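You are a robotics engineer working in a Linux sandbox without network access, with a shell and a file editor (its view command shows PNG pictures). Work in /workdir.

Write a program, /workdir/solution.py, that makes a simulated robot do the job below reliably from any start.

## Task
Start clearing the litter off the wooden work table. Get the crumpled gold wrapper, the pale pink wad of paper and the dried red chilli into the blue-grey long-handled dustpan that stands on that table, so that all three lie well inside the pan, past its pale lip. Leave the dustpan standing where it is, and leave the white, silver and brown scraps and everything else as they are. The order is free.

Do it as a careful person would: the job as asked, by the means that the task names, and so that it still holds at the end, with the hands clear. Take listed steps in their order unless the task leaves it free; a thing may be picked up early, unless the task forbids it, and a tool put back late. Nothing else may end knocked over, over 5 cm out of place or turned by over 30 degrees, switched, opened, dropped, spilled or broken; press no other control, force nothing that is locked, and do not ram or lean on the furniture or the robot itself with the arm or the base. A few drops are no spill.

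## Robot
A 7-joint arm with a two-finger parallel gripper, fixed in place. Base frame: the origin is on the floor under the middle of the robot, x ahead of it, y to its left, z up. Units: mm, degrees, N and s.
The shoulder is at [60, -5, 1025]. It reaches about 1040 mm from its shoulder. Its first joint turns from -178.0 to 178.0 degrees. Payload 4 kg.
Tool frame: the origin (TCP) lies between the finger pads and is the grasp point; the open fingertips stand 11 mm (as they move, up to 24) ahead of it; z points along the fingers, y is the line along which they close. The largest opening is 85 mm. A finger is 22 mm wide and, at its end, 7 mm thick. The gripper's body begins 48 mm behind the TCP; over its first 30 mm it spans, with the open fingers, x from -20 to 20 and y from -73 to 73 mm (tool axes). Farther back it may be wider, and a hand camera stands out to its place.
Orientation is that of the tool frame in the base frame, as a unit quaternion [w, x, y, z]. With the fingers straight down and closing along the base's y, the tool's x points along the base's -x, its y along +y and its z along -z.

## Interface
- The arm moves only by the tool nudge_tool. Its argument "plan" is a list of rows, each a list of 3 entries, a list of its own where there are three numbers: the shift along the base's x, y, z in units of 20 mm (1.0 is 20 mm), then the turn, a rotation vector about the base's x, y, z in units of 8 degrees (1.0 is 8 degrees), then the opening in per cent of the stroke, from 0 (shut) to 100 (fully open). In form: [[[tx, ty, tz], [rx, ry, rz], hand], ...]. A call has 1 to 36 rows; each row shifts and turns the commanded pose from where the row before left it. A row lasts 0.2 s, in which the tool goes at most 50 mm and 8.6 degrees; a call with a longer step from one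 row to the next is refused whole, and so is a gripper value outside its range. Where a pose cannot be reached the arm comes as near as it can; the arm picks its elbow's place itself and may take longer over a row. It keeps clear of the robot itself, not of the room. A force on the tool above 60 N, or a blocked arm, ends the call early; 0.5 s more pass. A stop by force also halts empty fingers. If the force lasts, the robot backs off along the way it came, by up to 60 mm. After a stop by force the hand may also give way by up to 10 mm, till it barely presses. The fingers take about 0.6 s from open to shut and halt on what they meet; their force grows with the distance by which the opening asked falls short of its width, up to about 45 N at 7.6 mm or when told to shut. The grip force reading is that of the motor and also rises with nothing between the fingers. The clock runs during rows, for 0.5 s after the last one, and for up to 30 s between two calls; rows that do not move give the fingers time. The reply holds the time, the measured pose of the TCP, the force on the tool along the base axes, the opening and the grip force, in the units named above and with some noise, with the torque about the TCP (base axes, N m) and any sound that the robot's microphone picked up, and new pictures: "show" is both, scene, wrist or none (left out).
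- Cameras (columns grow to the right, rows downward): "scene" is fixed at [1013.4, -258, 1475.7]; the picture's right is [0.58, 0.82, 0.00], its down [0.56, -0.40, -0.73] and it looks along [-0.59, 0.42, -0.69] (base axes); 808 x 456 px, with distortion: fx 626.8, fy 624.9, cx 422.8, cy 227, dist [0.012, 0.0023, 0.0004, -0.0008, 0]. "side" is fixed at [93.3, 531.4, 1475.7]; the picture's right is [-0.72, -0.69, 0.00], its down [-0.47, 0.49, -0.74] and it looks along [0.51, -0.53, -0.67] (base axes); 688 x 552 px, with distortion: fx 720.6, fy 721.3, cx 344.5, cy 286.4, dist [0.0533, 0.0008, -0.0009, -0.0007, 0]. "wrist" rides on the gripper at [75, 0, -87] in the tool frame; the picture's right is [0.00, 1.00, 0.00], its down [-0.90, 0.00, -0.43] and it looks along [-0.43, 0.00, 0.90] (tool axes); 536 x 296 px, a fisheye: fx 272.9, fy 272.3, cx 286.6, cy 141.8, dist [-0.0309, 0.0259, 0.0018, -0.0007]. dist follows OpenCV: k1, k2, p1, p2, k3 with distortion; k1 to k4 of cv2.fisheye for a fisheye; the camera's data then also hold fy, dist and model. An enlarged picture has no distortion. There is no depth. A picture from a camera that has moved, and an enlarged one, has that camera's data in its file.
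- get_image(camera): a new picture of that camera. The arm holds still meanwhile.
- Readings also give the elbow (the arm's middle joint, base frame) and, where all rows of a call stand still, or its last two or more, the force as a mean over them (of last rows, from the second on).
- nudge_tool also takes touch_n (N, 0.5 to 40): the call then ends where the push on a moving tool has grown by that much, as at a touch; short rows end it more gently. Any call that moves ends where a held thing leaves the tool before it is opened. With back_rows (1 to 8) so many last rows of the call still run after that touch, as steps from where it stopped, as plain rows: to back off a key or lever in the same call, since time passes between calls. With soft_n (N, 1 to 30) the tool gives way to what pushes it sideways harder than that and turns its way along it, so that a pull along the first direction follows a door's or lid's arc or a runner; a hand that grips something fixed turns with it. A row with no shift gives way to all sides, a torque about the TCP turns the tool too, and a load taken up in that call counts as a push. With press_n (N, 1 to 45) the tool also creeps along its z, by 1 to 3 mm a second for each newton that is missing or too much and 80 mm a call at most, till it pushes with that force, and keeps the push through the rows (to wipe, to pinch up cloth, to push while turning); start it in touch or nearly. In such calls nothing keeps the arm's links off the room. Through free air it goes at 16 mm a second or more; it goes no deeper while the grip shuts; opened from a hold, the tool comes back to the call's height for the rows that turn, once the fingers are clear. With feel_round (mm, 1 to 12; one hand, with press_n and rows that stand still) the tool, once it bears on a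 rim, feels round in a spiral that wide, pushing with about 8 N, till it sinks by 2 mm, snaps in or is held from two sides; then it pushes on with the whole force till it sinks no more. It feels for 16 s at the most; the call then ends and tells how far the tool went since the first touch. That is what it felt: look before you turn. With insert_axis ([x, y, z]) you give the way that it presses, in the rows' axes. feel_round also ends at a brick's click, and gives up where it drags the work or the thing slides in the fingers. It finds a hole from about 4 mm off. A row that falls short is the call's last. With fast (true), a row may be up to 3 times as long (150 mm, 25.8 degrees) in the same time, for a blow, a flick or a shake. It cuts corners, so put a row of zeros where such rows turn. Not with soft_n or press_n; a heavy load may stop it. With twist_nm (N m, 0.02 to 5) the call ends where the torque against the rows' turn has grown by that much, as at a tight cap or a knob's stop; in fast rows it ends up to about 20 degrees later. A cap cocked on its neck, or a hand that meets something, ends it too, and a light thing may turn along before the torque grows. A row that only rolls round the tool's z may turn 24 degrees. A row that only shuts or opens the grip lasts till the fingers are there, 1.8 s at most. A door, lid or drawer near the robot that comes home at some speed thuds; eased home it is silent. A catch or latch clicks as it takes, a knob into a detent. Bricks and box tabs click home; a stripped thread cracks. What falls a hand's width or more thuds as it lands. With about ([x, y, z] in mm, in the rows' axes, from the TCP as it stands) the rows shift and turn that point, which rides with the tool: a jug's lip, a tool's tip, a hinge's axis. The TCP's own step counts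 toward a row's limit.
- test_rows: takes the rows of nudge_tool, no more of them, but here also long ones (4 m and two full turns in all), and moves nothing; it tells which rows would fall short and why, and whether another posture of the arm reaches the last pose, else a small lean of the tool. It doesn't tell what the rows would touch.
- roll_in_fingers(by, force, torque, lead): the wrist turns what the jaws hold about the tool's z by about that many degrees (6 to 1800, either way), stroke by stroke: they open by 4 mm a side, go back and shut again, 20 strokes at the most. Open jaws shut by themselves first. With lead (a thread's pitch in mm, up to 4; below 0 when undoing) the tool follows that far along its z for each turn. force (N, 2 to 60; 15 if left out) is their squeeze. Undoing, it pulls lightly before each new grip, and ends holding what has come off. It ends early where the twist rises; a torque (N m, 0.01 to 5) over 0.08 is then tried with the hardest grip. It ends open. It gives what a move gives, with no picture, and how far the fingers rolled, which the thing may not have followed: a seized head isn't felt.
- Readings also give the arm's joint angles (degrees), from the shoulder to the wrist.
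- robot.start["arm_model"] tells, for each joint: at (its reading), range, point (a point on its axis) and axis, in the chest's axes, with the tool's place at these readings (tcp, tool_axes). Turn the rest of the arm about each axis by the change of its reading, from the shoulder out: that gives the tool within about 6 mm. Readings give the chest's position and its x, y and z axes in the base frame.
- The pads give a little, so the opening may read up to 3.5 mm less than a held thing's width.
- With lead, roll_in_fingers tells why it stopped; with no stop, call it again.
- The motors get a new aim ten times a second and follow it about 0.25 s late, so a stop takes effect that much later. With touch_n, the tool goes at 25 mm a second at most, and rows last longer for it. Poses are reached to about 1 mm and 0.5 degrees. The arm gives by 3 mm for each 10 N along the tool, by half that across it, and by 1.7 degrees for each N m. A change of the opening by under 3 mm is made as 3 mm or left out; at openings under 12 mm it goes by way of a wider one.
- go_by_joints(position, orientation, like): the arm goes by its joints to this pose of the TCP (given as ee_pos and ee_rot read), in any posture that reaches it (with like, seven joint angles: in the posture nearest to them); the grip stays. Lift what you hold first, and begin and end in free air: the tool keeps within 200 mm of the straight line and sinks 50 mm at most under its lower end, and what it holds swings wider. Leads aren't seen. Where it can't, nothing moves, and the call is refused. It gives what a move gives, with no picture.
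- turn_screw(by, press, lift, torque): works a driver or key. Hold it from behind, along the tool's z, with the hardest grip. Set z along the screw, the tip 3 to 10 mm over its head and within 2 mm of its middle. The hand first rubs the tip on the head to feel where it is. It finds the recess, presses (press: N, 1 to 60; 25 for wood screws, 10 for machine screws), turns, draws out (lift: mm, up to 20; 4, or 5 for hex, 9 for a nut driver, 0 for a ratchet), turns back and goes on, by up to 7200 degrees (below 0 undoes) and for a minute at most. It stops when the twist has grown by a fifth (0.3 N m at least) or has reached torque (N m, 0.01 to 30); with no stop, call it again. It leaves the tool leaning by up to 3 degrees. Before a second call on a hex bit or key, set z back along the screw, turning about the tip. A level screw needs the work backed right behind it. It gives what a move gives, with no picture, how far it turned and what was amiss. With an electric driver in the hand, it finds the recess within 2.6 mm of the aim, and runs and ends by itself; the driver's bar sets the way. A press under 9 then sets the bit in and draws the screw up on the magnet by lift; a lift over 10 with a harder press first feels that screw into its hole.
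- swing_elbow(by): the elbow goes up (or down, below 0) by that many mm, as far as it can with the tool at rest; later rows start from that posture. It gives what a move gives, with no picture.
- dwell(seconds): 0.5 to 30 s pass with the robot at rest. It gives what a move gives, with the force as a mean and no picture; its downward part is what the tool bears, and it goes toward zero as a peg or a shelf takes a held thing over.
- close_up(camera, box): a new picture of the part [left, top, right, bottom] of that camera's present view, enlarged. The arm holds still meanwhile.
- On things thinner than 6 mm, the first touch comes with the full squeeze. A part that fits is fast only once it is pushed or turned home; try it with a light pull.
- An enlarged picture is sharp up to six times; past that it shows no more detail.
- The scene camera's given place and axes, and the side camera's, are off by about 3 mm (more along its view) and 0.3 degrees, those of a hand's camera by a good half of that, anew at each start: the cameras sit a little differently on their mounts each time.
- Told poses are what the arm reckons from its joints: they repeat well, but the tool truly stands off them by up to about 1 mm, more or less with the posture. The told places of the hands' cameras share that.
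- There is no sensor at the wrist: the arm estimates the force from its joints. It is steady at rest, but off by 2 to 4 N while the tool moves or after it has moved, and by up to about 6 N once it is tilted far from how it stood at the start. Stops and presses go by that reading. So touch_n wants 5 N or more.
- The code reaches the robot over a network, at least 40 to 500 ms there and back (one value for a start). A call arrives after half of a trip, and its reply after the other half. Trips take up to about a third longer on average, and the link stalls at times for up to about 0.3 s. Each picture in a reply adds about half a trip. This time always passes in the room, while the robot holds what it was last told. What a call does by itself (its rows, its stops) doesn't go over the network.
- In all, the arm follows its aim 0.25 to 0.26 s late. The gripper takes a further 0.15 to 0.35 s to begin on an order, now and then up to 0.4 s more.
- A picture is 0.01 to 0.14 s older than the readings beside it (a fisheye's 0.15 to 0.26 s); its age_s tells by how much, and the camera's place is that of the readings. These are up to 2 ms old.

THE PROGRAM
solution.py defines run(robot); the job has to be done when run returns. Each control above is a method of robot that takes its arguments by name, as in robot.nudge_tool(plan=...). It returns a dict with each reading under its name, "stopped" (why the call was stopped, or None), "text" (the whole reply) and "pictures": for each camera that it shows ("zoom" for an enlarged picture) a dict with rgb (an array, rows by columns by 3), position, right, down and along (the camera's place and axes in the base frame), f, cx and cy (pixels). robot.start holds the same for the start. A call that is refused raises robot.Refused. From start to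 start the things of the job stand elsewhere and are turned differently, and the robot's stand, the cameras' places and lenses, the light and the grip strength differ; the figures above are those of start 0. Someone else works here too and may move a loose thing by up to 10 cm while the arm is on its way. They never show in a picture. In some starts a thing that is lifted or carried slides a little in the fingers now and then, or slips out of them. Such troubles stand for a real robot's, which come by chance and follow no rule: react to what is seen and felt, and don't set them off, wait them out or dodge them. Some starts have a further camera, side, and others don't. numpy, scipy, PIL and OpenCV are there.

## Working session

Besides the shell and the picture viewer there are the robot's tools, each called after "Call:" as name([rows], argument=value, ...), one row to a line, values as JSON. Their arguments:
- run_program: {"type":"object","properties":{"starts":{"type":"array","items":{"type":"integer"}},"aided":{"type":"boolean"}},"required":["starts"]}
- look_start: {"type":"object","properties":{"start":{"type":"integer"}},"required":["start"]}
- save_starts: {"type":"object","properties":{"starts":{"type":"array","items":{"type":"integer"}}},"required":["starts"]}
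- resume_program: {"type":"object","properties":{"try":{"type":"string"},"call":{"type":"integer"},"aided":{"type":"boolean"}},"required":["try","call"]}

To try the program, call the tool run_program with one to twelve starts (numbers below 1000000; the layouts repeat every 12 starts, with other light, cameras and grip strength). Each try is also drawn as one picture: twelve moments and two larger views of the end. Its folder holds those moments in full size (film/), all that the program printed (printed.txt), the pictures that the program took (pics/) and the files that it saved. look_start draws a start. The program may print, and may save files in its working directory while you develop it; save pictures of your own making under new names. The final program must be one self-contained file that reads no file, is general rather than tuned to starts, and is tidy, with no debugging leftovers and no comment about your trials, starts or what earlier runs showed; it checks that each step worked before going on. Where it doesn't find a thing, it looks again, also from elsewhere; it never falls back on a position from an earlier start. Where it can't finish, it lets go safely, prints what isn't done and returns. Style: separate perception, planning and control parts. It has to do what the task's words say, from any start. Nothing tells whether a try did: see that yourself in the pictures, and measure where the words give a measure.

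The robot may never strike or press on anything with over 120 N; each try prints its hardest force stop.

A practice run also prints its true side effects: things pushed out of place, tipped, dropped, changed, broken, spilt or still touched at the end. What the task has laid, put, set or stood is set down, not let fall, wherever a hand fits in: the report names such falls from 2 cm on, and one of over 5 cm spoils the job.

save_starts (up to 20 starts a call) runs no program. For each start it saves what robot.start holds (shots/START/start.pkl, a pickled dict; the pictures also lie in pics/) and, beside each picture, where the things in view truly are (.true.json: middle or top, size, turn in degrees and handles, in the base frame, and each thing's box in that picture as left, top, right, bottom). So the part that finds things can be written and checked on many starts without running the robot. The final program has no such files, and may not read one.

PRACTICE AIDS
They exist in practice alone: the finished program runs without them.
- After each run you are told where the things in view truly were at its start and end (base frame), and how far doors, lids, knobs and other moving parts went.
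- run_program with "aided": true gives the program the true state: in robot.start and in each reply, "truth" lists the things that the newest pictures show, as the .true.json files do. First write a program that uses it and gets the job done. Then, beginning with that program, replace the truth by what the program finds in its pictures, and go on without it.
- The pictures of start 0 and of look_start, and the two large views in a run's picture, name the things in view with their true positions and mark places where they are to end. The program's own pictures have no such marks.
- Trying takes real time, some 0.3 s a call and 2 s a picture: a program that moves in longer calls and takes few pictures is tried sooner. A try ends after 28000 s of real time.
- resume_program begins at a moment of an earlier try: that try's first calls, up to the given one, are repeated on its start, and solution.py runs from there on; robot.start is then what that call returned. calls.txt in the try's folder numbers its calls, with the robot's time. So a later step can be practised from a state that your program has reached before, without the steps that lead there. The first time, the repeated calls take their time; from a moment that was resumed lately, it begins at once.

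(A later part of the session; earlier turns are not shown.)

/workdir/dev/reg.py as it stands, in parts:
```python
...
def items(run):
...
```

Call:
run_program(starts=[312,313,314,315,316,317,318,319,320,321,322,323])

```text
start 312: the program ran to its end; ended at 231 s after 116 calls; force stops 0; side effects: none; picture: runs/033_start312/film.png
truly, at the start (base frame, mm): paper wad middle [665.0, 6.0, 793.0], turned -177.0 degrees; blue dustpan top [636.0, 325.0, 783.0], turned -45.0 degrees; toffee wrapper middle [515.0, 108.0, 791.0], turned -127.0 degrees; dried chilli middle [448.0, 119.0, 786.0], turned -138.0 degrees; paper scrap middle [788.0, 53.0, 781.0], its own corners [[814.0, 44.0, 780.0], [802.0, 66.0, 783.0], [768.0, 80.0, 786.0], [776.0, 26.0, 780.0]], 100% lying open
truly, at the end (base frame, mm): paper wad middle [682.0, 269.0, 796.0], turned 106.0 degrees; blue dustpan top [636.0, 325.0, 783.0], turned -45.0 degrees; toffee wrapper middle [569.0, 355.0, 794.0], turned -118.0 degrees; dried chilli middle [621.0, 299.0, 789.0], turned -94.0 degrees; blue dustpan middle [669.0, 358.0, 1223.0], turned -45.0 degrees; seed husk middle [799.0, 191.0, 783.0], turned 73.0 degrees; bristles middle [729.0, 507.0, 810.0], turned to -0.9 degrees (shut -50.0, open 50.0); paper scrap middle [788.0, 53.0, 781.0], its own corners [[814.0, 44.0, 780.0], [802.0, 66.0, 783.0], [768.0, 80.0, 786.0], [776.0, 26.0, 780.0]], 100% lying open; bristles middle [729.0, 508.0, 790.0], turned to 0.0 degrees (shut -50.0, open 50.0); paper wad middle [933.0, 269.0, 797.0], turned 135.0 degrees; grey bin lid button middle [538.0, 616.0, 1079.0], slid to -0.0 (shut 0.0, open 4.0); bristles middle [769.0, 548.0, 810.0], turned to -0.9 degrees (shut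 -50.0, open 50.0); bristles middle [769.0, 548.0, 790.0], turned to 0.0 degrees (shut -50.0, open 50.0); paper wad middle [368.0, 495.0, 796.0], turned 10.0 degrees; grey bin middle [598.0, 664.0, 930.0], turned -45.0 degrees; blue broom middle [1152.0, 205.0, 797.0], turned 45.0 degrees
truly, parts that move: grey bin lid button slides from 0 (shut) to 4 (open) mm: -0 at the start, -0 to -0 on the way, -0 at the end; bristles turns from -50 (shut) to 50 (open) degrees: -0.9 at the start, -0.9 to -0.9 on the way, -0.9 at the end; bristles turns from -50 (shut) to 50 (open) degrees: 0 at the start, 0 to 0 on the way, 0 at the end; bristles turns from -50 (shut) to 50 (open) degrees: -0.9 at the start, -0.9 to -0.9 on the way, -0.9 at the end; bristles turns from -50 (shut) to 50 (open) degrees: 0 at the start, 0 to 0 on the way, 0 at the end; bristles turns from -50 (shut) to 50 (open) degrees: -0.9 at the start, -0.9 to -0.9 on the way, -0.9 at the end; bristles turns from -50 (shut) to 50 (open) degrees: 0 at the start, 0 to 0 on the way, 0 at the end; bristles turns from -50 (shut) to 50 (open) degrees: -0.9 at the start, -0.9 to -0.9 on the way, -0.9 at the end
gold wrapper: the arm didn't get there: stopped in row 10: the held thing left the tool; the commanded pose is now the measured one
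gold wrapper: the arm didn't get there: stopped in row 9: the held thing left the tool; the commanded pose is now the measured one
All three pieces lie well inside the dustpan.

start 313: the program ran to its end; ended at 158 s after 86 calls; force stops 0; side effects: none; picture: runs/033_start313/film.png
truly, at the start (base frame, mm): paper wad middle [622.0, 112.0, 793.0], turned 113.0 degrees; blue dustpan top [636.0, 396.0, 783.0], turned -45.0 degrees; toffee wrapper middle [361.0, 181.0, 791.0], turned -87.0 degrees; dried chilli middle [426.0, 314.0, 786.0], turned 48.0 degrees; blue dustpan middle [669.0, 429.0, 1223.0], turned -45.0 degrees; foil shred middle [495.0, 523.0, 783.0], turned -68.0 degrees; left work table drawer middle [505.0, 282.0, 662.0], slid to 0.0 (shut 0.0, open 330.0); paper wad middle [368.0, 566.0, 796.0], turned 10.0 degrees
truly, at the end (base frame, mm): paper wad middle [600.0, 428.0, 796.0], turned 129.0 degrees; blue dustpan top [636.0, 396.0, 783.0], turned -45.0 degrees; toffee wrapper middle [650.0, 333.0, 794.0], turned -25.0 degrees; dried chilli middle [653.0, 381.0, 789.0], turned 2.0 degrees; blue dustpan middle [669.0, 429.0, 1223.0], turned -45.0 degrees; grey bin lid button middle [538.0, 687.0, 1079.0], slid to -0.0 (shut 0.0, open 4.0); foil shred middle [495.0, 523.0, 783.0], turned -68.0 degrees; grey bin lid middle [605.0, 753.0, 1086.0], turned to 0.8 degrees (shut 0.0, open 92.0)
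truly, parts that move: left work table drawer slides from 0 (shut) to 330 (open) mm: 0 at the start, 0 to 0 on the way, 0 at the end; grey bin lid button slides from 0 (shut) to 4 (open) mm: -0 at the start, -0 to -0 on the way, -0 at the end; grey bin lid turns from 0 (shut) to 92 (open) degrees: 0.8 at the start, 0.8 to 0.8 on the way, 0.8 at the end; bristles turns from -50 (shut) to 50 (open) degrees: -0.9 at the start, -0.9 to -0.9 on the way, -0.9 at the end; bristles turns from -50 (shut) to 50 (open) degrees: 0 at the start, 0 to 0 on the way, 0 at the end; bristles turns from -50 (shut) to 50 (open) degrees: -0.9 at the start, -0.9 to -0.9 on the way, -0.9 at the end; bristles turns from -50 (shut) to 50 (open) degrees: 0 at the start, 0 to 0 on the way, 0 at the end; bristles turns from -50 (shut) to 50 (open) degrees: -0.9 at the start, -0.9 to -0.9 on the way, -0.9 at the end
All three pieces lie well inside the dustpan.

start 314: the program ran to its end; ended at 164 s after 91 calls; force stops 0; side effects: none; picture: runs/033_start314/film.png
truly, at the start (base frame, mm): paper wad middle [604.0, -95.0, 793.0], turned -94.0 degrees; blue dustpan top [672.0, 361.0, 783.0], turned -45.0 degrees; toffee wrapper middle [553.0, 229.0, 791.0], turned -85.0 degrees; dried chilli middle [447.0, 146.0, 786.0], turned 23.0 degrees; paper wad middle [403.0, 530.0, 796.0], turned 10.0 degrees; foil shred middle [530.0, 488.0, 783.0], turned -68.0 degrees; blue dustpan middle [705.0, 394.0, 1223.0], turned -45.0 degrees; grey bin lid button middle [573.0, 651.0, 1079.0], slid to -0.0 (shut 0.0, open 4.0); left work table drawer middle [540.0, 246.0, 662.0], slid to 0.0 (shut 0.0, open 330.0)
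truly, at the end (base frame, mm): paper wad middle [646.0, 398.0, 796.0], turned 141.0 degrees; blue dustpan top [672.0, 361.0, 783.0], turned -45.0 degrees; toffee wrapper middle [688.0, 338.0, 794.0], turned -88.0 degrees; dried chilli middle [647.0, 311.0, 789.0], turned -48.0 degrees; blue dustpan middle [705.0, 394.0, 1223.0], turned -45.0 degrees; foil shred middle [530.0, 488.0, 783.0], turned -68.0 degrees; seed husk middle [834.0, 226.0, 783.0], turned 73.0 degrees; left work table drawer middle [540.0, 246.0, 662.0], slid to 0.0 (shut 0.0, open 330.0); bristles middle [764.0, 543.0, 810.0], turned to -0.9 degrees (shut -50.0, open 50.0); grey bin lid button middle [573.0, 651.0, 1079.0], slid to -0.0 (shut 0.0, open 4.0); bristles middle [764.0, 543.0, 790.0], turned to 0.0 degrees (shut -50.0, open 50.0); paper scrap middle [824.0, 88.0, 781.0], its own corners [[849.0, 79.0, 780.0], [837.0, 101.0, 783.0], [803.0, 116.0, 786.0], [812.0, 61.0, 780.0]], 100% lying open; paper wad middle [403.0, 530.0, 796.0], turned 10.0 degrees; bristles middle [805.0, 583.0, 810.0], turned to -0.9 degrees (shut -50.0, open 50.0); bristles middle [804.0, 583.0, 790.0], turned to 0.0 degrees (shut -50.0, open 50.0); grey bin middle [633.0, 700.0, 930.0], turned -45.0 degrees
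truly, parts that move: grey bin lid button slides from 0 (shut) to 4 (open) mm: -0 at the start, -0 to -0 on the way, -0 at the end; left work table drawer slides from 0 (shut) to 330 (open) mm: 0 at the start, 0 to 0 on the way, 0 at the end; grey bin lid turns from 0 (shut) to 92 (open) degrees: 0.8 at the start, 0.8 to 0.8 on the way, 0.8 at the end; bristles turns from -50 (shut) to 50 (open) degrees: -0.9 at the start, -0.9 to -0.9 on the way, -0.9 at the end; bristles turns from -50 (shut) to 50 (open) degrees: 0 at the start, 0 to 0 on the way, 0 at the end; bristles turns from -50 (shut) to 50 (open) degrees: -0.9 at the start, -0.9 to -0.9 on the way, -0.9 at the end; bristles turns from -50 (shut) to 50 (open) degrees: 0 at the start, 0 to 0 on the way, 0 at the end; bristles turns from -50 (shut) to 50 (open) degrees: -0.9 at the start, -0.9 to -0.9 on the way, -0.9 at the end
All three pieces lie well inside the dustpan.

start 315: the program ran to its end; ended at 173 s after 86 calls; force stops 0; side effects: none; picture: runs/033_start315/film.png
truly, at the start (base frame, mm): paper wad middle [514.0, -474.0, 793.0], turned 136.0 degrees; blue dustpan top [680.0, -270.0, 783.0], turned -90.0 degrees; toffee wrapper middle [333.0, 62.0, 791.0], turned -9.0 degrees; dried chilli middle [389.0, -497.0, 786.0], turned 74.0 degrees; blue dustpan middle [727.0, -270.0, 1223.0], turned -90.0 degrees; paper scrap middle [595.0, -570.0, 781.0], its own corners [[607.0, -594.0, 780.0], [613.0, -570.0, 783.0], [600.0, -536.0, 786.0], [568.0, -580.0, 780.0]], 100% lying open; seed husk middle [700.0, -480.0, 783.0], turned 28.0 degrees; foil shred middle [670.0, -80.0, 783.0], turned -113.0 degrees
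truly, at the end (base frame, mm): paper wad middle [693.0, -230.0, 796.0], turned 85.0 degrees; blue dustpan top [680.0, -270.0, 783.0], turned -90.0 degrees; toffee wrapper middle [701.0, -285.0, 794.0], turned -61.0 degrees; dried chilli middle [632.0, -254.0, 789.0], turned 93.0 degrees; blue dustpan middle [727.0, -270.0, 1223.0], turned -90.0 degrees; foil shred middle [670.0, -80.0, 783.0], turned -113.0 degrees; seed husk middle [700.0, -480.0, 783.0], turned 28.0 degrees; bristles middle [874.0, -206.0, 810.0], turned to -0.9 degrees (shut -50.0, open 50.0); grey bin lid button middle [816.0, 5.0, 1079.0], slid to -0.0 (shut 0.0, open 4.0); bristles middle [874.0, -206.0, 790.0], turned to 0.0 degrees (shut -50.0, open 50.0); paper scrap middle [595.0, -570.0, 781.0], its own corners [[607.0, -594.0, 780.0], [613.0, -570.0, 783.0], [600.0, -536.0, 786.0], [568.0, -580.0, 780.0]], 100% lying open; paper wad middle [610.0, 40.0, 796.0], turned -35.0 degrees; bristles middle [931.0, -206.0, 810.0], turned to -0.9 degrees (shut -50.0, open 50.0); bristles middle [931.0, -206.0, 790.0], turned to 0.0 degrees (shut -50.0, open 50.0); grey bin middle [893.0, -3.0, 930.0], turned -90.0 degrees; paper wad middle [850.0, -520.0, 797.0], turned 90.0 degrees
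truly, parts that move: grey bin lid button slides from 0 (shut) to 4 (open) mm: -0 at the start, -0 to -0 on the way, -0 at the end; bristles turns from -50 (shut) to 50 (open) degrees: -0.9 at the start, -0.9 to -0.9 on the way, -0.9 at the end; bristles turns from -50 (shut) to 50 (open) degrees: 0 at the start, 0 to 0 on the way, 0 at the end; bristles turns from -50 (shut) to 50 (open) degrees: -0.9 at the start, -0.9 to -0.9 on the way, -0.9 at the end; bristles turns from -50 (shut) to 50 (open) degrees: 0 at the start, 0 to 0 on the way, 0 at the end; bristles turns from -50 (shut) to 50 (open) degrees: -0.9 at the start, -0.9 to -0.9 on the way, -0.9 at the end; bristles turns from -50 (shut) to 50 (open) degrees: 0 at the start, 0 to 0 on the way, 0 at the end; bristles turns from -50 (shut) to 50 (open) degrees: -0.9 at the start, -0.9 to -0.9 on the way, -0.9 at the end
All three pieces lie well inside the dustpan.

start 316: the program ran to its end; ended at 176 s after 89 calls; force stops 0; side effects: none; picture: runs/033_start316/film.png
truly, at the start (base frame, mm): paper wad middle [694.0, -44.0, 793.0], turned 141.0 degrees; blue dustpan top [636.0, 325.0, 783.0], turned -45.0 degrees; toffee wrapper middle [232.0, 423.0, 791.0], turned 174.0 degrees; dried chilli middle [330.0, 200.0, 786.0], turned -175.0 degrees; paper wad middle [368.0, 495.0, 796.0], turned 10.0 degrees; foil shred middle [495.0, 453.0, 783.0], turned -68.0 degrees; grey bin lid button middle [538.0, 616.0, 1079.0], slid to -0.0 (shut 0.0, open 4.0); blue dustpan middle [669.0, 358.0, 1223.0], turned -45.0 degrees
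truly, at the end (base frame, mm): paper wad middle [614.0, 370.0, 796.0], turned -121.0 degrees; blue dustpan top [636.0, 325.0, 783.0], turned -45.0 degrees; toffee wrapper middle [639.0, 255.0, 794.0], turned 172.0 degrees; dried chilli middle [597.0, 328.0, 789.0], turned 161.0 degrees; blue dustpan middle [669.0, 358.0, 1223.0], turned -45.0 degrees; foil shred middle [495.0, 453.0, 783.0], turned -68.0 degrees; grey bin lid button middle [538.0, 616.0, 1079.0], slid to -0.0 (shut 0.0, open 4.0); bristles middle [729.0, 507.0, 810.0], turned to -0.9 degrees (shut -50.0, open 50.0); bristles middle [729.0, 508.0, 790.0], turned to 0.0 degrees (shut -50.0, open 50.0); paper wad middle [368.0, 495.0, 796.0], turned 10.0 degrees; seed husk middle [799.0, 191.0, 783.0], turned 73.0 degrees; grey bin middle [598.0, 664.0, 930.0], turned -45.0 degrees; bristles middle [769.0, 548.0, 810.0], turned to -0.9 degrees (shut -50.0, open 50.0); grey bin lid middle [605.0, 683.0, 1086.0], turned to 0.8 degrees (shut 0.0, open 92.0); bristles middle [769.0, 548.0, 790.0], turned to 0.0 degrees (shut -50.0, open 50.0); paper scrap middle [788.0, 53.0, 781.0], its own corners [[814.0, 44.0, 780.0], [802.0, 66.0, 783.0], [768.0, 80.0, 786.0], [776.0, 26.0, 780.0]], 100% lying open
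truly, parts that move: grey bin lid button slides from 0 (shut) to 4 (open) mm: -0 at the start, -0 to -0 on the way, -0 at the end; bristles turns from -50 (shut) to 50 (open) degrees: -0.9 at the start, -0.9 to -0.9 on the way, -0.9 at the end; bristles turns from -50 (shut) to 50 (open) degrees: 0 at the start, 0 to 0 on the way, 0 at the end; bristles turns from -50 (shut) to 50 (open) degrees: -0.9 at the start, -0.9 to -0.9 on the way, -0.9 at the end; bristles turns from -50 (shut) to 50 (open) degrees: 0 at the start, 0 to 0 on the way, 0 at the end; bristles turns from -50 (shut) to 50 (open) degrees: -0.9 at the start, -0.9 to -0.9 on the way, -0.9 at the end; bristles turns from -50 (shut) to 50 (open) degrees: 0 at the start, 0 to 0 on the way, 0 at the end; grey bin lid turns from 0 (shut) to 92 (open) degrees: 0.8 at the start, 0.8 to 0.8 on the way, 0.8 at the end
All three pieces lie well inside the dustpan.

start 317: the program ran to its end; ended at 160 s after 86 calls; force stops 0; side effects: none; picture: runs/033_start317/film.png
truly, at the start (base frame, mm): paper wad middle [541.0, 101.0, 793.0], turned -15.0 degrees; blue dustpan top [601.0, 361.0, 783.0], turned -45.0 degrees; toffee wrapper middle [338.0, 123.0, 791.0], turned 104.0 degrees; dried chilli middle [669.0, 137.0, 786.0], turned -5.0 degrees; blue dustpan middle [634.0, 394.0, 1223.0], turned -45.0 degrees; left work table drawer middle [469.0, 246.0, 662.0], slid to 0.0 (shut 0.0, open 330.0); foil shred middle [460.0, 488.0, 783.0], turned -68.0 degrees; paper scrap middle [753.0, 88.0, 781.0], its own corners [[778.0, 79.0, 780.0], [766.0, 101.0, 783.0], [733.0, 116.0, 786.0], [741.0, 61.0, 780.0]], 100% lying open; seed husk middle [764.0, 226.0, 783.0], turned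 73.0 degrees; paper wad middle [332.0, 530.0, 796.0], turned 10.0 degrees
truly, at the end (base frame, mm): paper wad middle [628.0, 339.0, 796.0], turned 2.0 degrees; blue dustpan top [601.0, 361.0, 783.0], turned -45.0 degrees; toffee wrapper middle [558.0, 372.0, 794.0], turned 132.0 degrees; dried chilli middle [578.0, 314.0, 789.0], turned -45.0 degrees; blue dustpan middle [634.0, 394.0, 1223.0], turned -45.0 degrees; seed husk middle [764.0, 226.0, 783.0], turned 73.0 degrees; foil shred middle [460.0, 488.0, 783.0], turned -68.0 degrees; bristles middle [693.0, 543.0, 810.0], turned to -0.9 degrees (shut -50.0, open 50.0); paper scrap middle [753.0, 88.0, 781.0], its own corners [[778.0, 79.0, 780.0], [766.0, 101.0, 783.0], [733.0, 116.0, 786.0], [741.0, 61.0, 780.0]], 100% lying open; bristles middle [693.0, 543.0, 790.0], turned to 0.0 degrees (shut -50.0, open 50.0); grey bin lid button middle [503.0, 651.0, 1079.0], slid to -0.0 (shut 0.0, open 4.0); left work table drawer middle [469.0, 246.0, 662.0], slid to 0.0 (shut 0.0, open 330.0); paper wad middle [898.0, 304.0, 797.0], turned 135.0 degrees; bristles middle [734.0, 583.0, 810.0], turned to -0.9 degrees (shut -50.0, open 50.0); bristles middle [734.0, 583.0, 790.0], turned to 0.0 degrees (shut -50.0, open 50.0); paper wad middle [332.0, 530.0, 796.0], turned 10.0 degrees
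truly, parts that move: left work table drawer slides from 0 (shut) to 330 (open) mm: 0 at the start, 0 to 0 on the way, 0 at the end; grey bin lid button slides from 0 (shut) to 4 (open) mm: -0 at the start, -0 to -0 on the way, -0 at the end; bristles turns from -50 (shut) to 50 (open) degrees: -0.9 at the start, -0.9 to -0.9 on the way, -0.9 at the end; bristles turns from -50 (shut) to 50 (open) degrees: 0 at the start, 0 to 0 on the way, 0 at the end; bristles turns from -50 (shut) to 50 (open) degrees: -0.9 at the start, -0.9 to -0.9 on the way, -0.9 at the end; bristles turns from -50 (shut) to 50 (open) degrees: 0 at the start, 0 to 0 on the way, 0 at the end; bristles turns from -50 (shut) to 50 (open) degrees: -0.9 at the start, -0.9 to -0.9 on the way, -0.9 at the end; bristles turns from -50 (shut) to 50 (open) degrees: 0 at the start, 0 to 0 on the way, 0 at the end
All three pieces lie well inside the dustpan.

start 318: the program ran to its end; ended at 152 s after 81 calls; force stops 0; side effects: none; picture: runs/033_start318/film.png
truly, at the start (base frame, mm): paper wad middle [665.0, -139.0, 793.0], turned -106.0 degrees; blue dustpan top [636.0, 325.0, 783.0], turned -45.0 degrees; toffee wrapper middle [234.0, 230.0, 791.0], turned -168.0 degrees; dried chilli middle [326.0, 120.0, 786.0], turned -24.0 degrees; paper scrap middle [788.0, 53.0, 781.0], its own corners [[814.0, 44.0, 780.0], [802.0, 66.0, 783.0], [768.0, 80.0, 786.0], [776.0, 26.0, 780.0]], 100% lying open; blue dustpan middle [669.0, 358.0, 1223.0], turned -45.0 degrees
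truly, at the end (base frame, mm): paper wad middle [603.0, 377.0, 796.0], turned -50.0 degrees; blue dustpan top [636.0, 325.0, 783.0], turned -45.0 degrees; toffee wrapper middle [670.0, 322.0, 794.0], turned 164.0 degrees; dried chilli middle [605.0, 283.0, 789.0], turned -49.0 degrees; blue dustpan middle [669.0, 358.0, 1223.0], turned -45.0 degrees; seed husk middle [799.0, 191.0, 783.0], turned 73.0 degrees; bristles middle [729.0, 507.0, 810.0], turned to -0.9 degrees (shut -50.0, open 50.0); paper scrap middle [788.0, 53.0, 781.0], its own corners [[814.0, 44.0, 780.0], [802.0, 66.0, 783.0], [768.0, 80.0, 786.0], [776.0, 26.0, 780.0]], 100% lying open; bristles middle [729.0, 508.0, 790.0], turned to 0.0 degrees (shut -50.0, open 50.0); grey bin lid button middle [538.0, 616.0, 1079.0], slid to -0.0 (shut 0.0, open 4.0); paper wad middle [933.0, 269.0, 797.0], turned 135.0 degrees; bristles middle [769.0, 548.0, 810.0], turned to -0.9 degrees (shut -50.0, open 50.0); bristles middle [769.0, 548.0, 790.0], turned to 0.0 degrees (shut -50.0, open 50.0); paper wad middle [368.0, 495.0, 796.0], turned 10.0 degrees; grey bin middle [598.0, 664.0, 930.0], turned -45.0 degrees; grey bin lid middle [605.0, 683.0, 1086.0], turned to 0.8 degrees (shut 0.0, open 92.0)
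truly, parts that move: grey bin lid button slides from 0 (shut) to 4 (open) mm: -0 at the start, -0 to -0 on the way, -0 at the end; grey bin lid turns from 0 (shut) to 92 (open) degrees: 0.8 at the start, 0.8 to 0.8 on the way, 0.8 at the end; bristles turns from -50 (shut) to 50 (open) degrees: -0.9 at the start, -0.9 to -0.9 on the way, -0.9 at the end; bristles turns from -50 (shut) to 50 (open) degrees: 0 at the start, 0 to 0 on the way, 0 at the end; bristles turns from -50 (shut) to 50 (open) degrees: -0.9 at the start, -0.9 to -0.9 on the way, -0.9 at the end; bristles turns from -50 (shut) to 50 (open) degrees: 0 at the start, 0 to 0 on the way, 0 at the end
All three pieces lie well inside the dustpan.

start 319: the program ran to its end; ended at 168 s after 84 calls; force stops 0; side effects: none; picture: runs/033_start319/film.png
truly, at the start (base frame, mm): paper wad middle [800.0, -18.0, 793.0], turned 53.0 degrees; blue dustpan top [743.0, 312.0, 783.0], turned 139.0 degrees; toffee wrapper middle [358.0, 195.0, 791.0], turned 148.0 degrees; dried chilli middle [431.0, 102.0, 786.0], turned 55.0 degrees; blue dustpan middle [712.0, 277.0, 1223.0], turned 139.0 degrees; foil shred middle [566.0, 453.0, 783.0], turned -68.0 degrees; paper wad middle [438.0, 495.0, 796.0], turned 10.0 degrees
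truly, at the end (base frame, mm): paper wad middle [680.0, 330.0, 796.0], turned 120.0 degrees; blue dustpan top [743.0, 312.0, 783.0], turned 139.0 degrees; toffee wrapper middle [766.0, 340.0, 794.0], turned 79.0 degrees; dried chilli middle [732.0, 361.0, 789.0], turned 95.0 degrees; blue dustpan middle [712.0, 277.0, 1223.0], turned 139.0 degrees; grey bin lid button middle [609.0, 616.0, 1079.0], slid to -0.0 (shut 0.0, open 4.0); grey bin lid middle [676.0, 683.0, 1086.0], turned to 0.8 degrees (shut 0.0, open 92.0); grey bin middle [669.0, 664.0, 930.0], turned -45.0 degrees; foil shred middle [566.0, 453.0, 783.0], turned -68.0 degrees; paper wad middle [438.0, 495.0, 796.0], turned 10.0 degrees; bristles middle [799.0, 507.0, 810.0], turned to -0.9 degrees (shut -50.0, open 50.0); bristles middle [799.0, 508.0, 790.0], turned to 0.0 degrees (shut -50.0, open 50.0)
truly, parts that move: grey bin lid button slides from 0 (shut) to 4 (open) mm: -0 at the start, -0 to -0 on the way, -0 at the end; grey bin lid turns from 0 (shut) to 92 (open) degrees: 0.8 at the start, 0.8 to 0.8 on the way, 0.8 at the end; bristles turns from -50 (shut) to 50 (open) degrees: -0.9 at the start, -0.9 to -0.9 on the way, -0.9 at the end; bristles turns from -50 (shut) to 50 (open) degrees: 0 at the start, 0 to 0 on the way, 0 at the end; bristles turns from -50 (shut) to 50 (open) degrees: -0.9 at the start, -0.9 to -0.9 on the way, -0.9 at the end; bristles turns from -50 (shut) to 50 (open) degrees: 0 at the start, 0 to 0 on the way, 0 at the end; bristles turns from -50 (shut) to 50 (open) degrees: -0.9 at the start, -0.9 to -0.9 on the way, -0.9 at the end; bristles turns from -50 (shut) to 50 (open) degrees: 0 at the start, 0 to 0 on the way, 0 at the end
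All three pieces lie well inside the dustpan.

start 320: the program ran to its end; ended at 147 s after 94 calls; force stops 0; side effects: none; picture: runs/033_start320/film.png
truly, at the start (base frame, mm): paper wad middle [613.0, -71.0, 793.0], turned 179.0 degrees; blue dustpan top [601.0, 361.0, 783.0], turned -45.0 degrees; toffee wrapper middle [216.0, 402.0, 791.0], turned -140.0 degrees; dried chilli middle [461.0, 192.0, 786.0], turned -81.0 degrees; blue dustpan middle [634.0, 394.0, 1223.0], turned -45.0 degrees; foil shred middle [460.0, 488.0, 783.0], turned -68.0 degrees; paper scrap middle [753.0, 88.0, 781.0], its own corners [[778.0, 79.0, 780.0], [766.0, 101.0, 783.0], [733.0, 116.0, 786.0], [741.0, 61.0, 780.0]], 100% lying open; seed husk middle [764.0, 226.0, 783.0], turned 73.0 degrees
truly, at the end (base frame, mm): paper wad middle [661.0, 332.0, 796.0], turned 152.0 degrees; blue dustpan top [601.0, 361.0, 783.0], turned -45.0 degrees; toffee wrapper middle [538.0, 341.0, 794.0], turned 106.0 degrees; dried chilli middle [606.0, 330.0, 789.0], turned -75.0 degrees; blue dustpan middle [634.0, 394.0, 1223.0], turned -45.0 degrees; seed husk middle [764.0, 226.0, 783.0], turned 73.0 degrees; grey bin lid button middle [503.0, 651.0, 1079.0], slid to -0.0 (shut 0.0, open 4.0); bristles middle [693.0, 543.0, 810.0], turned to -0.9 degrees (shut -50.0, open 50.0); bristles middle [693.0, 543.0, 790.0], turned to 0.0 degrees (shut -50.0, open 50.0); paper scrap middle [753.0, 88.0, 781.0], its own corners [[778.0, 79.0, 780.0], [766.0, 101.0, 783.0], [733.0, 116.0, 786.0], [741.0, 61.0, 780.0]], 100% lying open; paper wad middle [332.0, 530.0, 796.0], turned 10.0 degrees; bristles middle [734.0, 583.0, 810.0], turned to -0.9 degrees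 (shut -50.0, open 50.0); bristles middle [734.0, 583.0, 790.0], turned to 0.0 degrees (shut -50.0, open 50.0); grey bin middle [563.0, 700.0, 930.0], turned -45.0 degrees; paper wad middle [898.0, 304.0, 797.0], turned 135.0 degrees; grey bin lid middle [569.0, 718.0, 1086.0], turned to 0.8 degrees (shut 0.0, open 92.0)
truly, parts that move: grey bin lid button slides from 0 (shut) to 4 (open) mm: -0 at the start, -0 to -0 on the way, -0 at the end; grey bin lid turns from 0 (shut) to 92 (open) degrees: 0.8 at the start, 0.8 to 0.8 on the way, 0.8 at the end; bristles turns from -50 (shut) to 50 (open) degrees: -0.9 at the start, -0.9 to -0.9 on the way, -0.9 at the end; bristles turns from -50 (shut) to 50 (open) degrees: 0 at the start, 0 to 0 on the way, 0 at the end; bristles turns from -50 (shut) to 50 (open) degrees: -0.9 at the start, -0.9 to -0.9 on the way, -0.9 at the end; bristles turns from -50 (shut) to 50 (open) degrees: 0 at the start, 0 to 0 on the way, 0 at the end; bristles turns from -50 (shut) to 50 (open) degrees: -0.9 at the start, -0.9 to -0.9 on the way, -0.9 at the end; bristles turns from -50 (shut) to 50 (open) degrees: 0 at the start, 0 to 0 on the way, 0 at the end
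gold wrapper: the arm didn't get there: stopped in row 22: the held thing left the tool; the commanded pose is now the measured one
pink wad: it slipped out of the fingers
All three pieces lie well inside the dustpan.

start 321: the program ran to its end; ended at 164 s after 80 calls; force stops 0; side effects: none; picture: runs/033_start321/film.png
truly, at the start (base frame, mm): paper wad middle [713.0, -178.0, 793.0], turned 134.0 degrees; blue dustpan top [601.0, 361.0, 783.0], turned -45.0 degrees; toffee wrapper middle [103.0, 357.0, 791.0], turned 78.0 degrees; dried chilli middle [642.0, 144.0, 786.0], turned 24.0 degrees; blue dustpan middle [634.0, 394.0, 1223.0], turned -45.0 degrees; foil shred middle [460.0, 488.0, 783.0], turned -68.0 degrees; paper wad middle [332.0, 530.0, 796.0], turned 10.0 degrees; grey bin lid button middle [503.0, 651.0, 1079.0], slid to -0.0 (shut 0.0, open 4.0); left work table drawer middle [469.0, 246.0, 662.0], slid to 0.0 (shut 0.0, open 330.0)
truly, at the end (base frame, mm): paper wad middle [642.0, 332.0, 796.0], turned 108.0 degrees; blue dustpan top [601.0, 361.0, 783.0], turned -45.0 degrees; toffee wrapper middle [557.0, 377.0, 794.0], turned 134.0 degrees; dried chilli middle [575.0, 315.0, 789.0], turned -45.0 degrees; blue dustpan middle [634.0, 394.0, 1223.0], turned -45.0 degrees; grey bin lid button middle [503.0, 651.0, 1079.0], slid to -0.0 (shut 0.0, open 4.0); foil shred middle [460.0, 488.0, 783.0], turned -68.0 degrees; grey bin lid middle [569.0, 718.0, 1086.0], turned to 0.8 degrees (shut 0.0, open 92.0)
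truly, parts that move: grey bin lid button slides from 0 (shut) to 4 (open) mm: -0 at the start, -0 to -0 on the way, -0 at the end; left work table drawer slides from 0 (shut) to 330 (open) mm: 0 at the start, 0 to 0 on the way, 0 at the end; bristles turns from -50 (shut) to 50 (open) degrees: -0.9 at the start, -0.9 to -0.9 on the way, -0.9 at the end; bristles turns from -50 (shut) to 50 (open) degrees: -0.9 at the start, -0.9 to -0.9 on the way, -0.9 at the end; bristles turns from -50 (shut) to 50 (open) degrees: -0.9 at the start, -0.9 to -0.9 on the way, -0.9 at the end; bristles turns from -50 (shut) to 50 (open) degrees: -0.9 at the start, -0.9 to -0.9 on the way, -0.9 at the end; bristles turns from -50 (shut) to 50 (open) degrees: -0.9 at the start, -0.9 to -0.9 on the way, -0.9 at the end; right work table drawer slides from 0 (shut) to 330 (open) mm: 0 at the start, 0 to 0 on the way, 0 at the end
All three pieces lie well inside the dustpan.

start 322: the program ran to its end; ended at 149 s after 84 calls; force stops 0; side effects: none; picture: runs/033_start322/film.png
truly, at the start (base frame, mm): paper wad middle [675.0, -170.0, 793.0], turned 151.0 degrees; blue dustpan top [636.0, 325.0, 783.0], turned -45.0 degrees; toffee wrapper middle [243.0, 423.0, 791.0], turned -43.0 degrees; dried chilli middle [420.0, 41.0, 786.0], turned 95.0 degrees; paper wad middle [368.0, 495.0, 796.0], turned 10.0 degrees; grey bin lid button middle [538.0, 616.0, 1079.0], slid to -0.0 (shut 0.0, open 4.0); foil shred middle [495.0, 453.0, 783.0], turned -68.0 degrees
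truly, at the end (base frame, mm): paper wad middle [687.0, 286.0, 796.0], turned 94.0 degrees; blue dustpan top [636.0, 325.0, 783.0], turned -45.0 degrees; toffee wrapper middle [584.0, 318.0, 794.0], turned -102.0 degrees; dried chilli middle [623.0, 330.0, 789.0], turned 101.0 degrees; blue dustpan middle [669.0, 358.0, 1223.0], turned -45.0 degrees; seed husk middle [799.0, 191.0, 783.0], turned 73.0 degrees; bristles middle [729.0, 507.0, 810.0], turned to -0.9 degrees (shut -50.0, open 50.0); paper scrap middle [788.0, 53.0, 781.0], its own corners [[814.0, 44.0, 780.0], [802.0, 66.0, 783.0], [768.0, 80.0, 786.0], [776.0, 26.0, 780.0]], 100% lying open; bristles middle [729.0, 508.0, 790.0], turned to 0.0 degrees (shut -50.0, open 50.0); grey bin lid button middle [538.0, 616.0, 1079.0], slid to -0.0 (shut 0.0, open 4.0); left work table drawer middle [505.0, 211.0, 662.0], slid to 0.0 (shut 0.0, open 330.0); paper wad middle [933.0, 269.0, 797.0], turned 135.0 degrees; bristles middle [769.0, 548.0, 810.0], turned to -0.9 degrees (shut -50.0, open 50.0); bristles middle [769.0, 548.0, 790.0], turned to 0.0 degrees (shut -50.0, open 50.0); paper wad middle [368.0, 495.0, 796.0], turned 10.0 degrees; grey bin middle [598.0, 664.0, 930.0], turned -45.0 degrees
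truly, parts that move: grey bin lid button slides from 0 (shut) to 4 (open) mm: -0 at the start, -0 to -0 on the way, -0 at the end; left work table drawer slides from 0 (shut) to 330 (open) mm: 0 at the start, 0 to 0 on the way, 0 at the end; bristles turns from -50 (shut) to 50 (open) degrees: -0.9 at the start, -0.9 to -0.9 on the way, -0.9 at the end; bristles turns from -50 (shut) to 50 (open) degrees: 0 at the start, 0 to 0 on the way, 0 at the end; bristles turns from -50 (shut) to 50 (open) degrees: -0.9 at the start, -0.9 to -0.9 on the way, -0.9 at the end; bristles turns from -50 (shut) to 50 (open) degrees: 0 at the start, 0 to 0 on the way, 0 at the end; bristles turns from -50 (shut) to 50 (open) degrees: -0.9 at the start, -0.9 to -0.9 on the way, -0.9 at the end; bristles turns from -50 (shut) to 50 (open) degrees: 0 at the start, 0 to 0 on the way, 0 at the end
All three pieces lie well inside the dustpan.

start 323: the program ran to its end; ended at 145 s after 85 calls; force stops 0; side effects: none; picture: runs/033_start323/film.png
truly, at the start (base frame, mm): paper wad middle [819.0, 109.0, 793.0], turned 126.0 degrees; blue dustpan top [636.0, 325.0, 783.0], turned -45.0 degrees; toffee wrapper middle [319.0, 291.0, 791.0], turned 19.0 degrees; dried chilli middle [316.0, 159.0, 786.0], turned 93.0 degrees; paper wad middle [368.0, 495.0, 796.0], turned 10.0 degrees; grey bin lid button middle [538.0, 616.0, 1079.0], slid to -0.0 (shut 0.0, open 4.0); foil shred middle [495.0, 453.0, 783.0], turned -68.0 degrees
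truly, at the end (base frame, mm): paper wad middle [689.0, 288.0, 796.0], turned 108.0 degrees; blue dustpan top [636.0, 325.0, 783.0], turned -45.0 degrees; toffee wrapper middle [585.0, 321.0, 794.0], turned -98.0 degrees; dried chilli middle [624.0, 333.0, 789.0], turned 101.0 degrees; blue dustpan middle [669.0, 358.0, 1223.0], turned -45.0 degrees; seed husk middle [799.0, 191.0, 783.0], turned 73.0 degrees; bristles middle [729.0, 507.0, 810.0], turned to -0.9 degrees (shut -50.0, open 50.0); paper scrap middle [788.0, 53.0, 781.0], its own corners [[814.0, 44.0, 780.0], [802.0, 66.0, 783.0], [768.0, 80.0, 786.0], [776.0, 26.0, 780.0]], 100% lying open; bristles middle [729.0, 508.0, 790.0], turned to 0.0 degrees (shut -50.0, open 50.0); grey bin lid button middle [538.0, 616.0, 1079.0], slid to -0.0 (shut 0.0, open 4.0); paper wad middle [933.0, 269.0, 797.0], turned 135.0 degrees; bristles middle [769.0, 548.0, 810.0], turned to -0.9 degrees (shut -50.0, open 50.0); bristles middle [769.0, 548.0, 790.0], turned to 0.0 degrees (shut -50.0, open 50.0); paper wad middle [368.0, 495.0, 796.0], turned 10.0 degrees; grey bin middle [598.0, 664.0, 930.0], turned -45.0 degrees; grey bin lid middle [605.0, 683.0, 1086.0], turned to 0.8 degrees (shut 0.0, open 92.0)
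truly, parts that move: grey bin lid button slides from 0 (shut) to 4 (open) mm: -0 at the start, -0 to -0 on the way, -0 at the end; grey bin lid turns from 0 (shut) to 92 (open) degrees: 0.8 at the start, 0.8 to 0.8 on the way, 0.8 at the end; bristles turns from -50 (shut) to 50 (open) degrees: -0.9 at the start, -0.9 to -0.9 on the way, -0.9 at the end; bristles turns from -50 (shut) to 50 (open) degrees: 0 at the start, 0 to 0 on the way, 0 at the end; bristles turns from -50 (shut) to 50 (open) degrees: -0.9 at the start, -0.9 to -0.9 on the way, -0.9 at the end; bristles turns from -50 (shut) to 50 (open) degrees: 0 at the start, 0 to 0 on the way, 0 at the end; bristles turns from -50 (shut) to 50 (open) degrees: -0.9 at the start, -0.9 to -0.9 on the way, -0.9 at the end; bristles turns from -50 (shut) to 50 (open) degrees: 0 at the start, 0 to 0 on the way, 0 at the end
All three pieces lie well inside the dustpan.
```

```bash
cd /workdir && cmp solution.py dev/solution_final_032.py && cat > /tmp/chk.py <<'E'
import numpy as np
R={312:((636,325,-45),(682,269),(569,355),(621,299)),
313:((636,396,-45),(600,428),(650,333),(653,381)),
314:((672,361,-45),(646,398),(688,338),(647,311)),
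315:((680,-270,-90),(693,-230),(701,-285),(632,-254)),
316:((636,325,-45),(614,370),(639,255),(597,328)),
317:((601,361,-45),(628,339),(558,372),(578,314)),
318:((636,325,-45),(603,377),(670,322),(605,283)),
319:((743,312,139),(680,330),(766,340),(732,361)),
320:((601,361,-45),(661,332),(538,341),(606,330)),
321:((601,361,-45),(642,332),(557,377),(575,315)),
322:((636,325,-45),(687,286),(584,318),(623,330)),
323:((636,325,-45),(689,288),(585,321),(624,333))}
for s,(p,*o) in R.items():
    a=np.radians(p[2]);c,n=np.cos(a),np.sin(a)
    print(s,[(round(c*(x-p[0])+n*(y-p[1])),round(-n*(x-p[0])+c*(y-p[1]))) for x,y in o])
E
python3 /tmp/chk.py; for s in 312 320; do echo == $s; cat runs/033_start$s/calls.txt | awk '{printf "%s:%s:%s ", $1,$2,substr($4,1,3)}'; echo; ls runs/033_start$s/pics/*wrist.png | xargs -n1 basename | tr '\n' ' '; echo; done
```

```text
312 [(72, -7), (-69, -26), (8, -29)]
313 [(-48, -3), (54, -35), (23, 1)]
314 [(-45, 8), (28, -5), (18, -53)]
315 [(-40, 13), (15, 21), (-16, -48)]
316 [(-47, 16), (52, -47), (-30, -25)]
317 [(35, 4), (-38, -23), (17, -49)]
318 [(-60, 13), (26, 22), (8, -52)]
319 [(59, 28), (1, -36), (40, -30)]
320 [(63, 22), (-30, -59), (25, -18)]
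321 [(49, 8), (-42, -20), (14, -51)]
322 [(64, 8), (-32, -42), (-13, -6)]
323 [(64, 11), (-33, -39), (-14, -3)]
== 312
1:5.4:nud 2:5.8:get 3:6.7:get 4:12.9:nud 5:13.4:get 6:16.0:nud 7:16.4:get 8:18.9:nud 9:25.3:nud 10:26.9:nud 11:28.3:nud 12:30.0:nud 13:31.8:nud 14:33.4:nud 15:35.0:nud 16:36.7:nud 17:38.3:nud 18:40.0:nud 19:42.4:nud 20:42.9:get 21:47.9:nud 22:48.4:get 23:49.1:get 24:52.5:nud 25:54.0:nud 26:55.9:nud 27:58.1:nud 28:58.6:get 29:64.2:nud 30:64.7:get 31:67.2:nud 32:67.6:get 33:70.0:nud 34:76.3:nud 35:77.8:nud 36:79.2:nud 37:81.0:nud 38:82.5:nud 39:84.4:nud 40:85.8:nud 41:87.6:nud 42:89.2:nud 43:91.1:nud 44:93.5:nud 45:94.0:get 46:97.9:nud 47:99.7:nud 48:101.7:nud 49:102.1:get 50:105.1:nud 51:105.6:get 52:108.4:nud 53:108.9:get 54:111.7:nud 55:118.0:nud 56:119.6:nud 57:121.0:nud 58:122.8:nud 59:124.1:nud 60:126.0:nud 61:127.3:nud 62:128.7:nud 63:130.2:nud 64:132.1:nud 65:134.5:nud 66:134.9:get 67:136.3:get 68:140.0:nud 69:141.7:nud 70:143.8:nud 71:144.2:get 72:149.4:nud 73:149.9:get 74:152.8:nud 75:153.2:get 76:156.1:nud 77:162.8:nud 78:164.3:nud 79:165.8:nud 80:167.2:nud 81:168.9:nud 82:170.8:nud 83:172.1:nud 84:173.5:nud 85:174.8:nud 86:176.2:nud 87:178.0:nud 88:179.5:nud 89:181.2:nud 90:183.4:nud 91:185.2:nud 92:186.5:nud 93:188.9:nud 94:189.3:get 95:195.6:nud 96:196.1:get 97:198.0:nud 98:200.0:nud 99:204.4:nud 100:204.8:get 101:205.7:get 102:208.5:nud 103:210.1:nud 104:212.1:nud 105:214.3:nud 106:214.8:get 107:215.5:get 108:216.6:get 109:217.4:get 110:218.1:get 111:222.7:nud 112:223.1:get 113:225.7:nud 114:226.2:get 115:230.5:nud 116:230.9:get 
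000_wrist.png 003_wrist.png 007_wrist.png 009_wrist.png 038_wrist.png 040_wrist.png 065_wrist.png 068_wrist.png 092_wrist.png 095_wrist.png 132_wrist.png 135_wrist.png 137_wrist.png 140_wrist.png 
== 320
1:5.1:nud 2:5.2:get 3:5.4:get 4:9.3:nud 5:9.3:get 6:11.2:nud 7:11.3:get 8:13.2:nud 9:17.8:nud 10:19.0:nud 11:20.0:nud 12:21.1:nud 13:22.5:nud 14:23.9:nud 15:25.2:nud 16:26.6:nud 17:27.8:nud 18:29.1:nud 19:31.1:nud 20:31.1:get 21:35.2:nud 22:35.2:get 23:35.4:get 24:38.3:nud 25:39.5:nud 26:40.9:nud 27:42.6:nud 28:42.7:get 29:42.9:get 30:47.7:nud 31:47.7:get 32:49.9:nud 33:50.0:get 34:52.4:nud 35:58.5:nud 36:59.7:nud 37:60.9:nud 38:62.1:nud 39:63.3:nud 40:64.7:nud 41:65.8:nud 42:67.0:nud 43:68.1:nud 44:69.5:nud 45:71.5:nud 46:71.5:get 47:77.1:nud 48:78.4:nud 49:80.2:nud 50:80.2:get 51:80.8:get 52:81.0:get 53:81.1:get 54:83.5:nud 55:83.6:get 56:85.5:nud 57:85.6:get 58:85.7:get 59:91.7:nud 60:91.8:get 61:93.9:nud 62:94.0:get 63:96.0:nud 64:102.0:nud 65:103.1:nud 66:104.5:nud 67:105.8:nud 68:107.2:nud 69:108.5:nud 70:109.9:nud 71:111.3:nud 72:112.6:nud 73:114.6:nud 74:115.7:nud 75:117.1:nud 76:118.3:nud 77:119.9:nud 78:121.3:nud 79:123.2:nud 80:123.3:get 81:130.6:nud 82:130.6:get 83:130.8:get 84:132.4:nud 85:134.0:nud 86:135.4:nud 87:135.5:get 88:135.7:get 89:139.9:nud 90:139.9:get 91:142.6:nud 92:142.7:get 93:146.5:nud 94:146.6:get 
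000_wrist.png 003_wrist.png 006_wrist.png 009_wrist.png 037_wrist.png 040_wrist.png 063_wrist.png 066_wrist.png 068_wrist.png 072_wrist.png 074_wrist.png 107_wrist.png 109_wrist.png 112_wrist.png 
```

View /workdir/runs/033_start320/film.png

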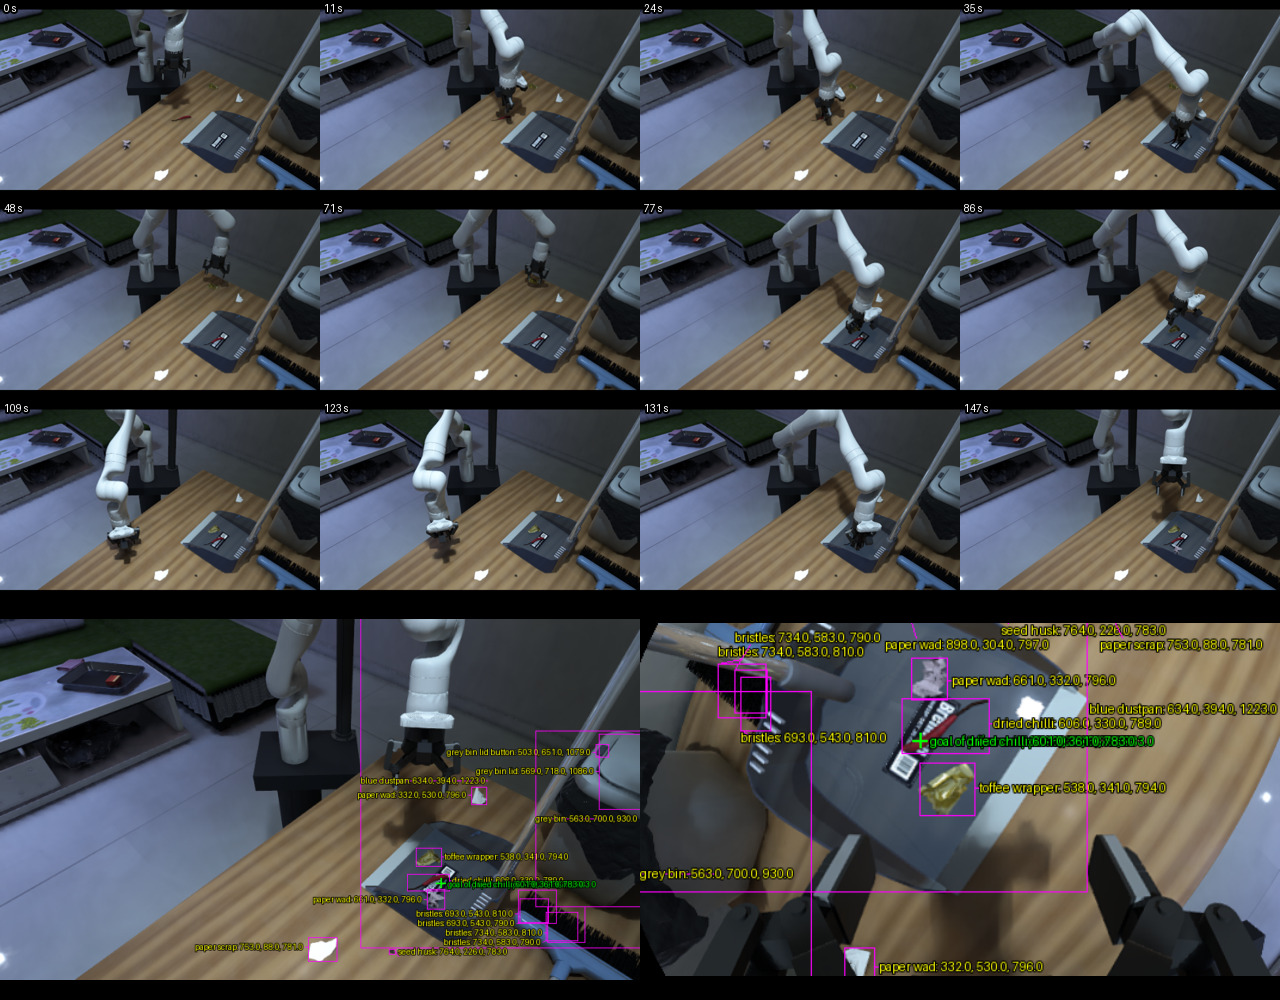

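View /workdir/runs/033_start312/film.png

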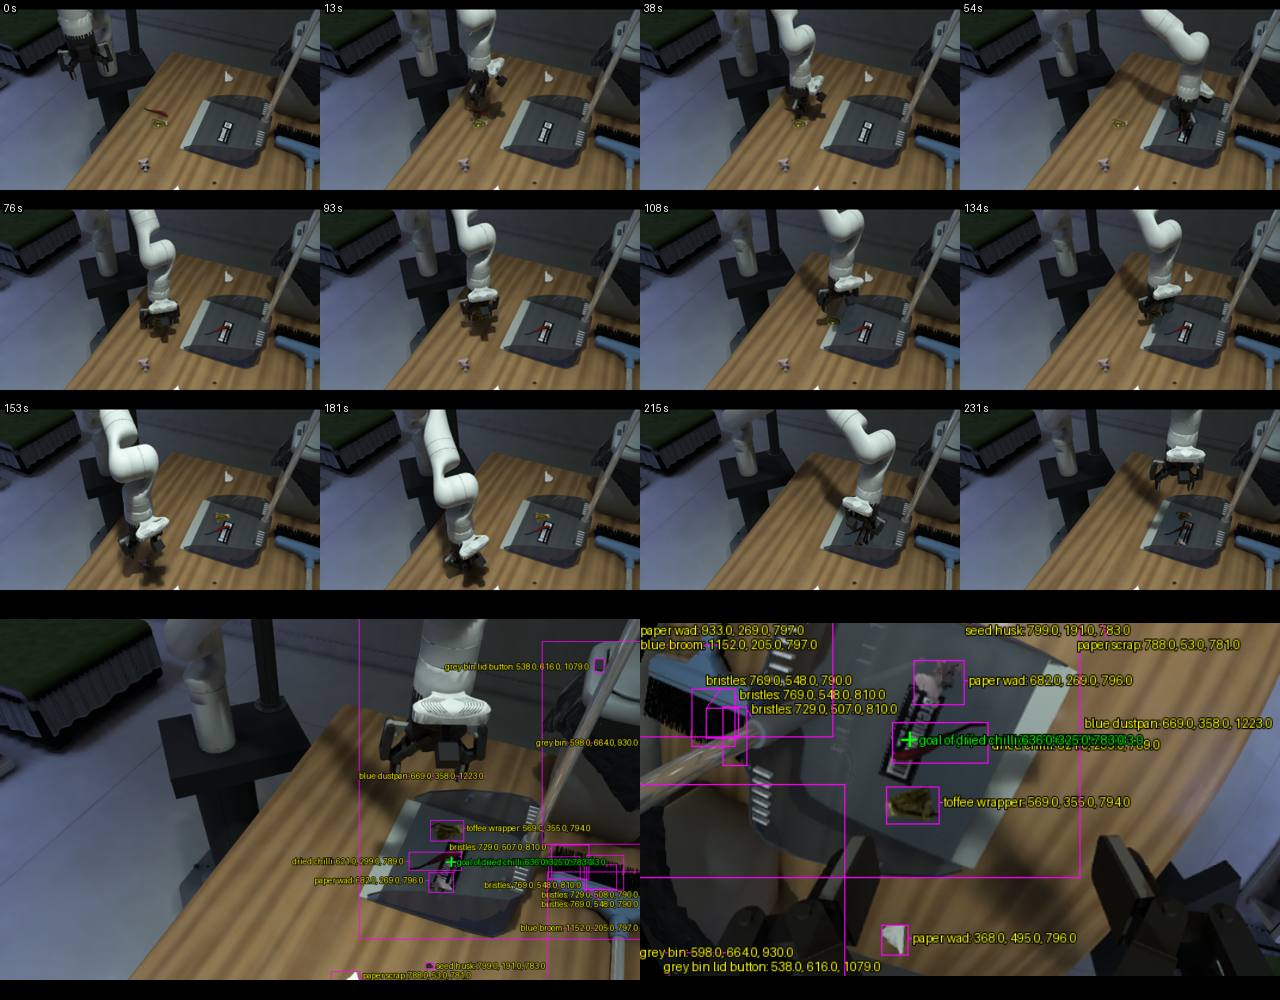

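```bash
cd /workdir && cmp solution.py dev/solution_final_032.py && echo identical; grep -n -i -E "dbg|debug|truth|\bopen\(|pickle|imread|imwrite|trial|earlier|TODO|start [0-9]" solution.py; grep -n -E "^(import|from) |^# [A-Z][a-z]+( and [a-z]+)?$|^def run" solution.py; awk 'length>120' solution.py | wc -l
```

```text
identical
10:from dataclasses import dataclass, replace
11:from itertools import permutations
13:import cv2
14:import numpy as np
15:from scipy.optimize import minimize
16:from scipy.spatial import cKDTree
17:from scipy.spatial.transform import Rotation
21:# Shapes and kinematics
319:# Perception
727:# Planning
1057:# Control
1469:def run(robot):
0
```

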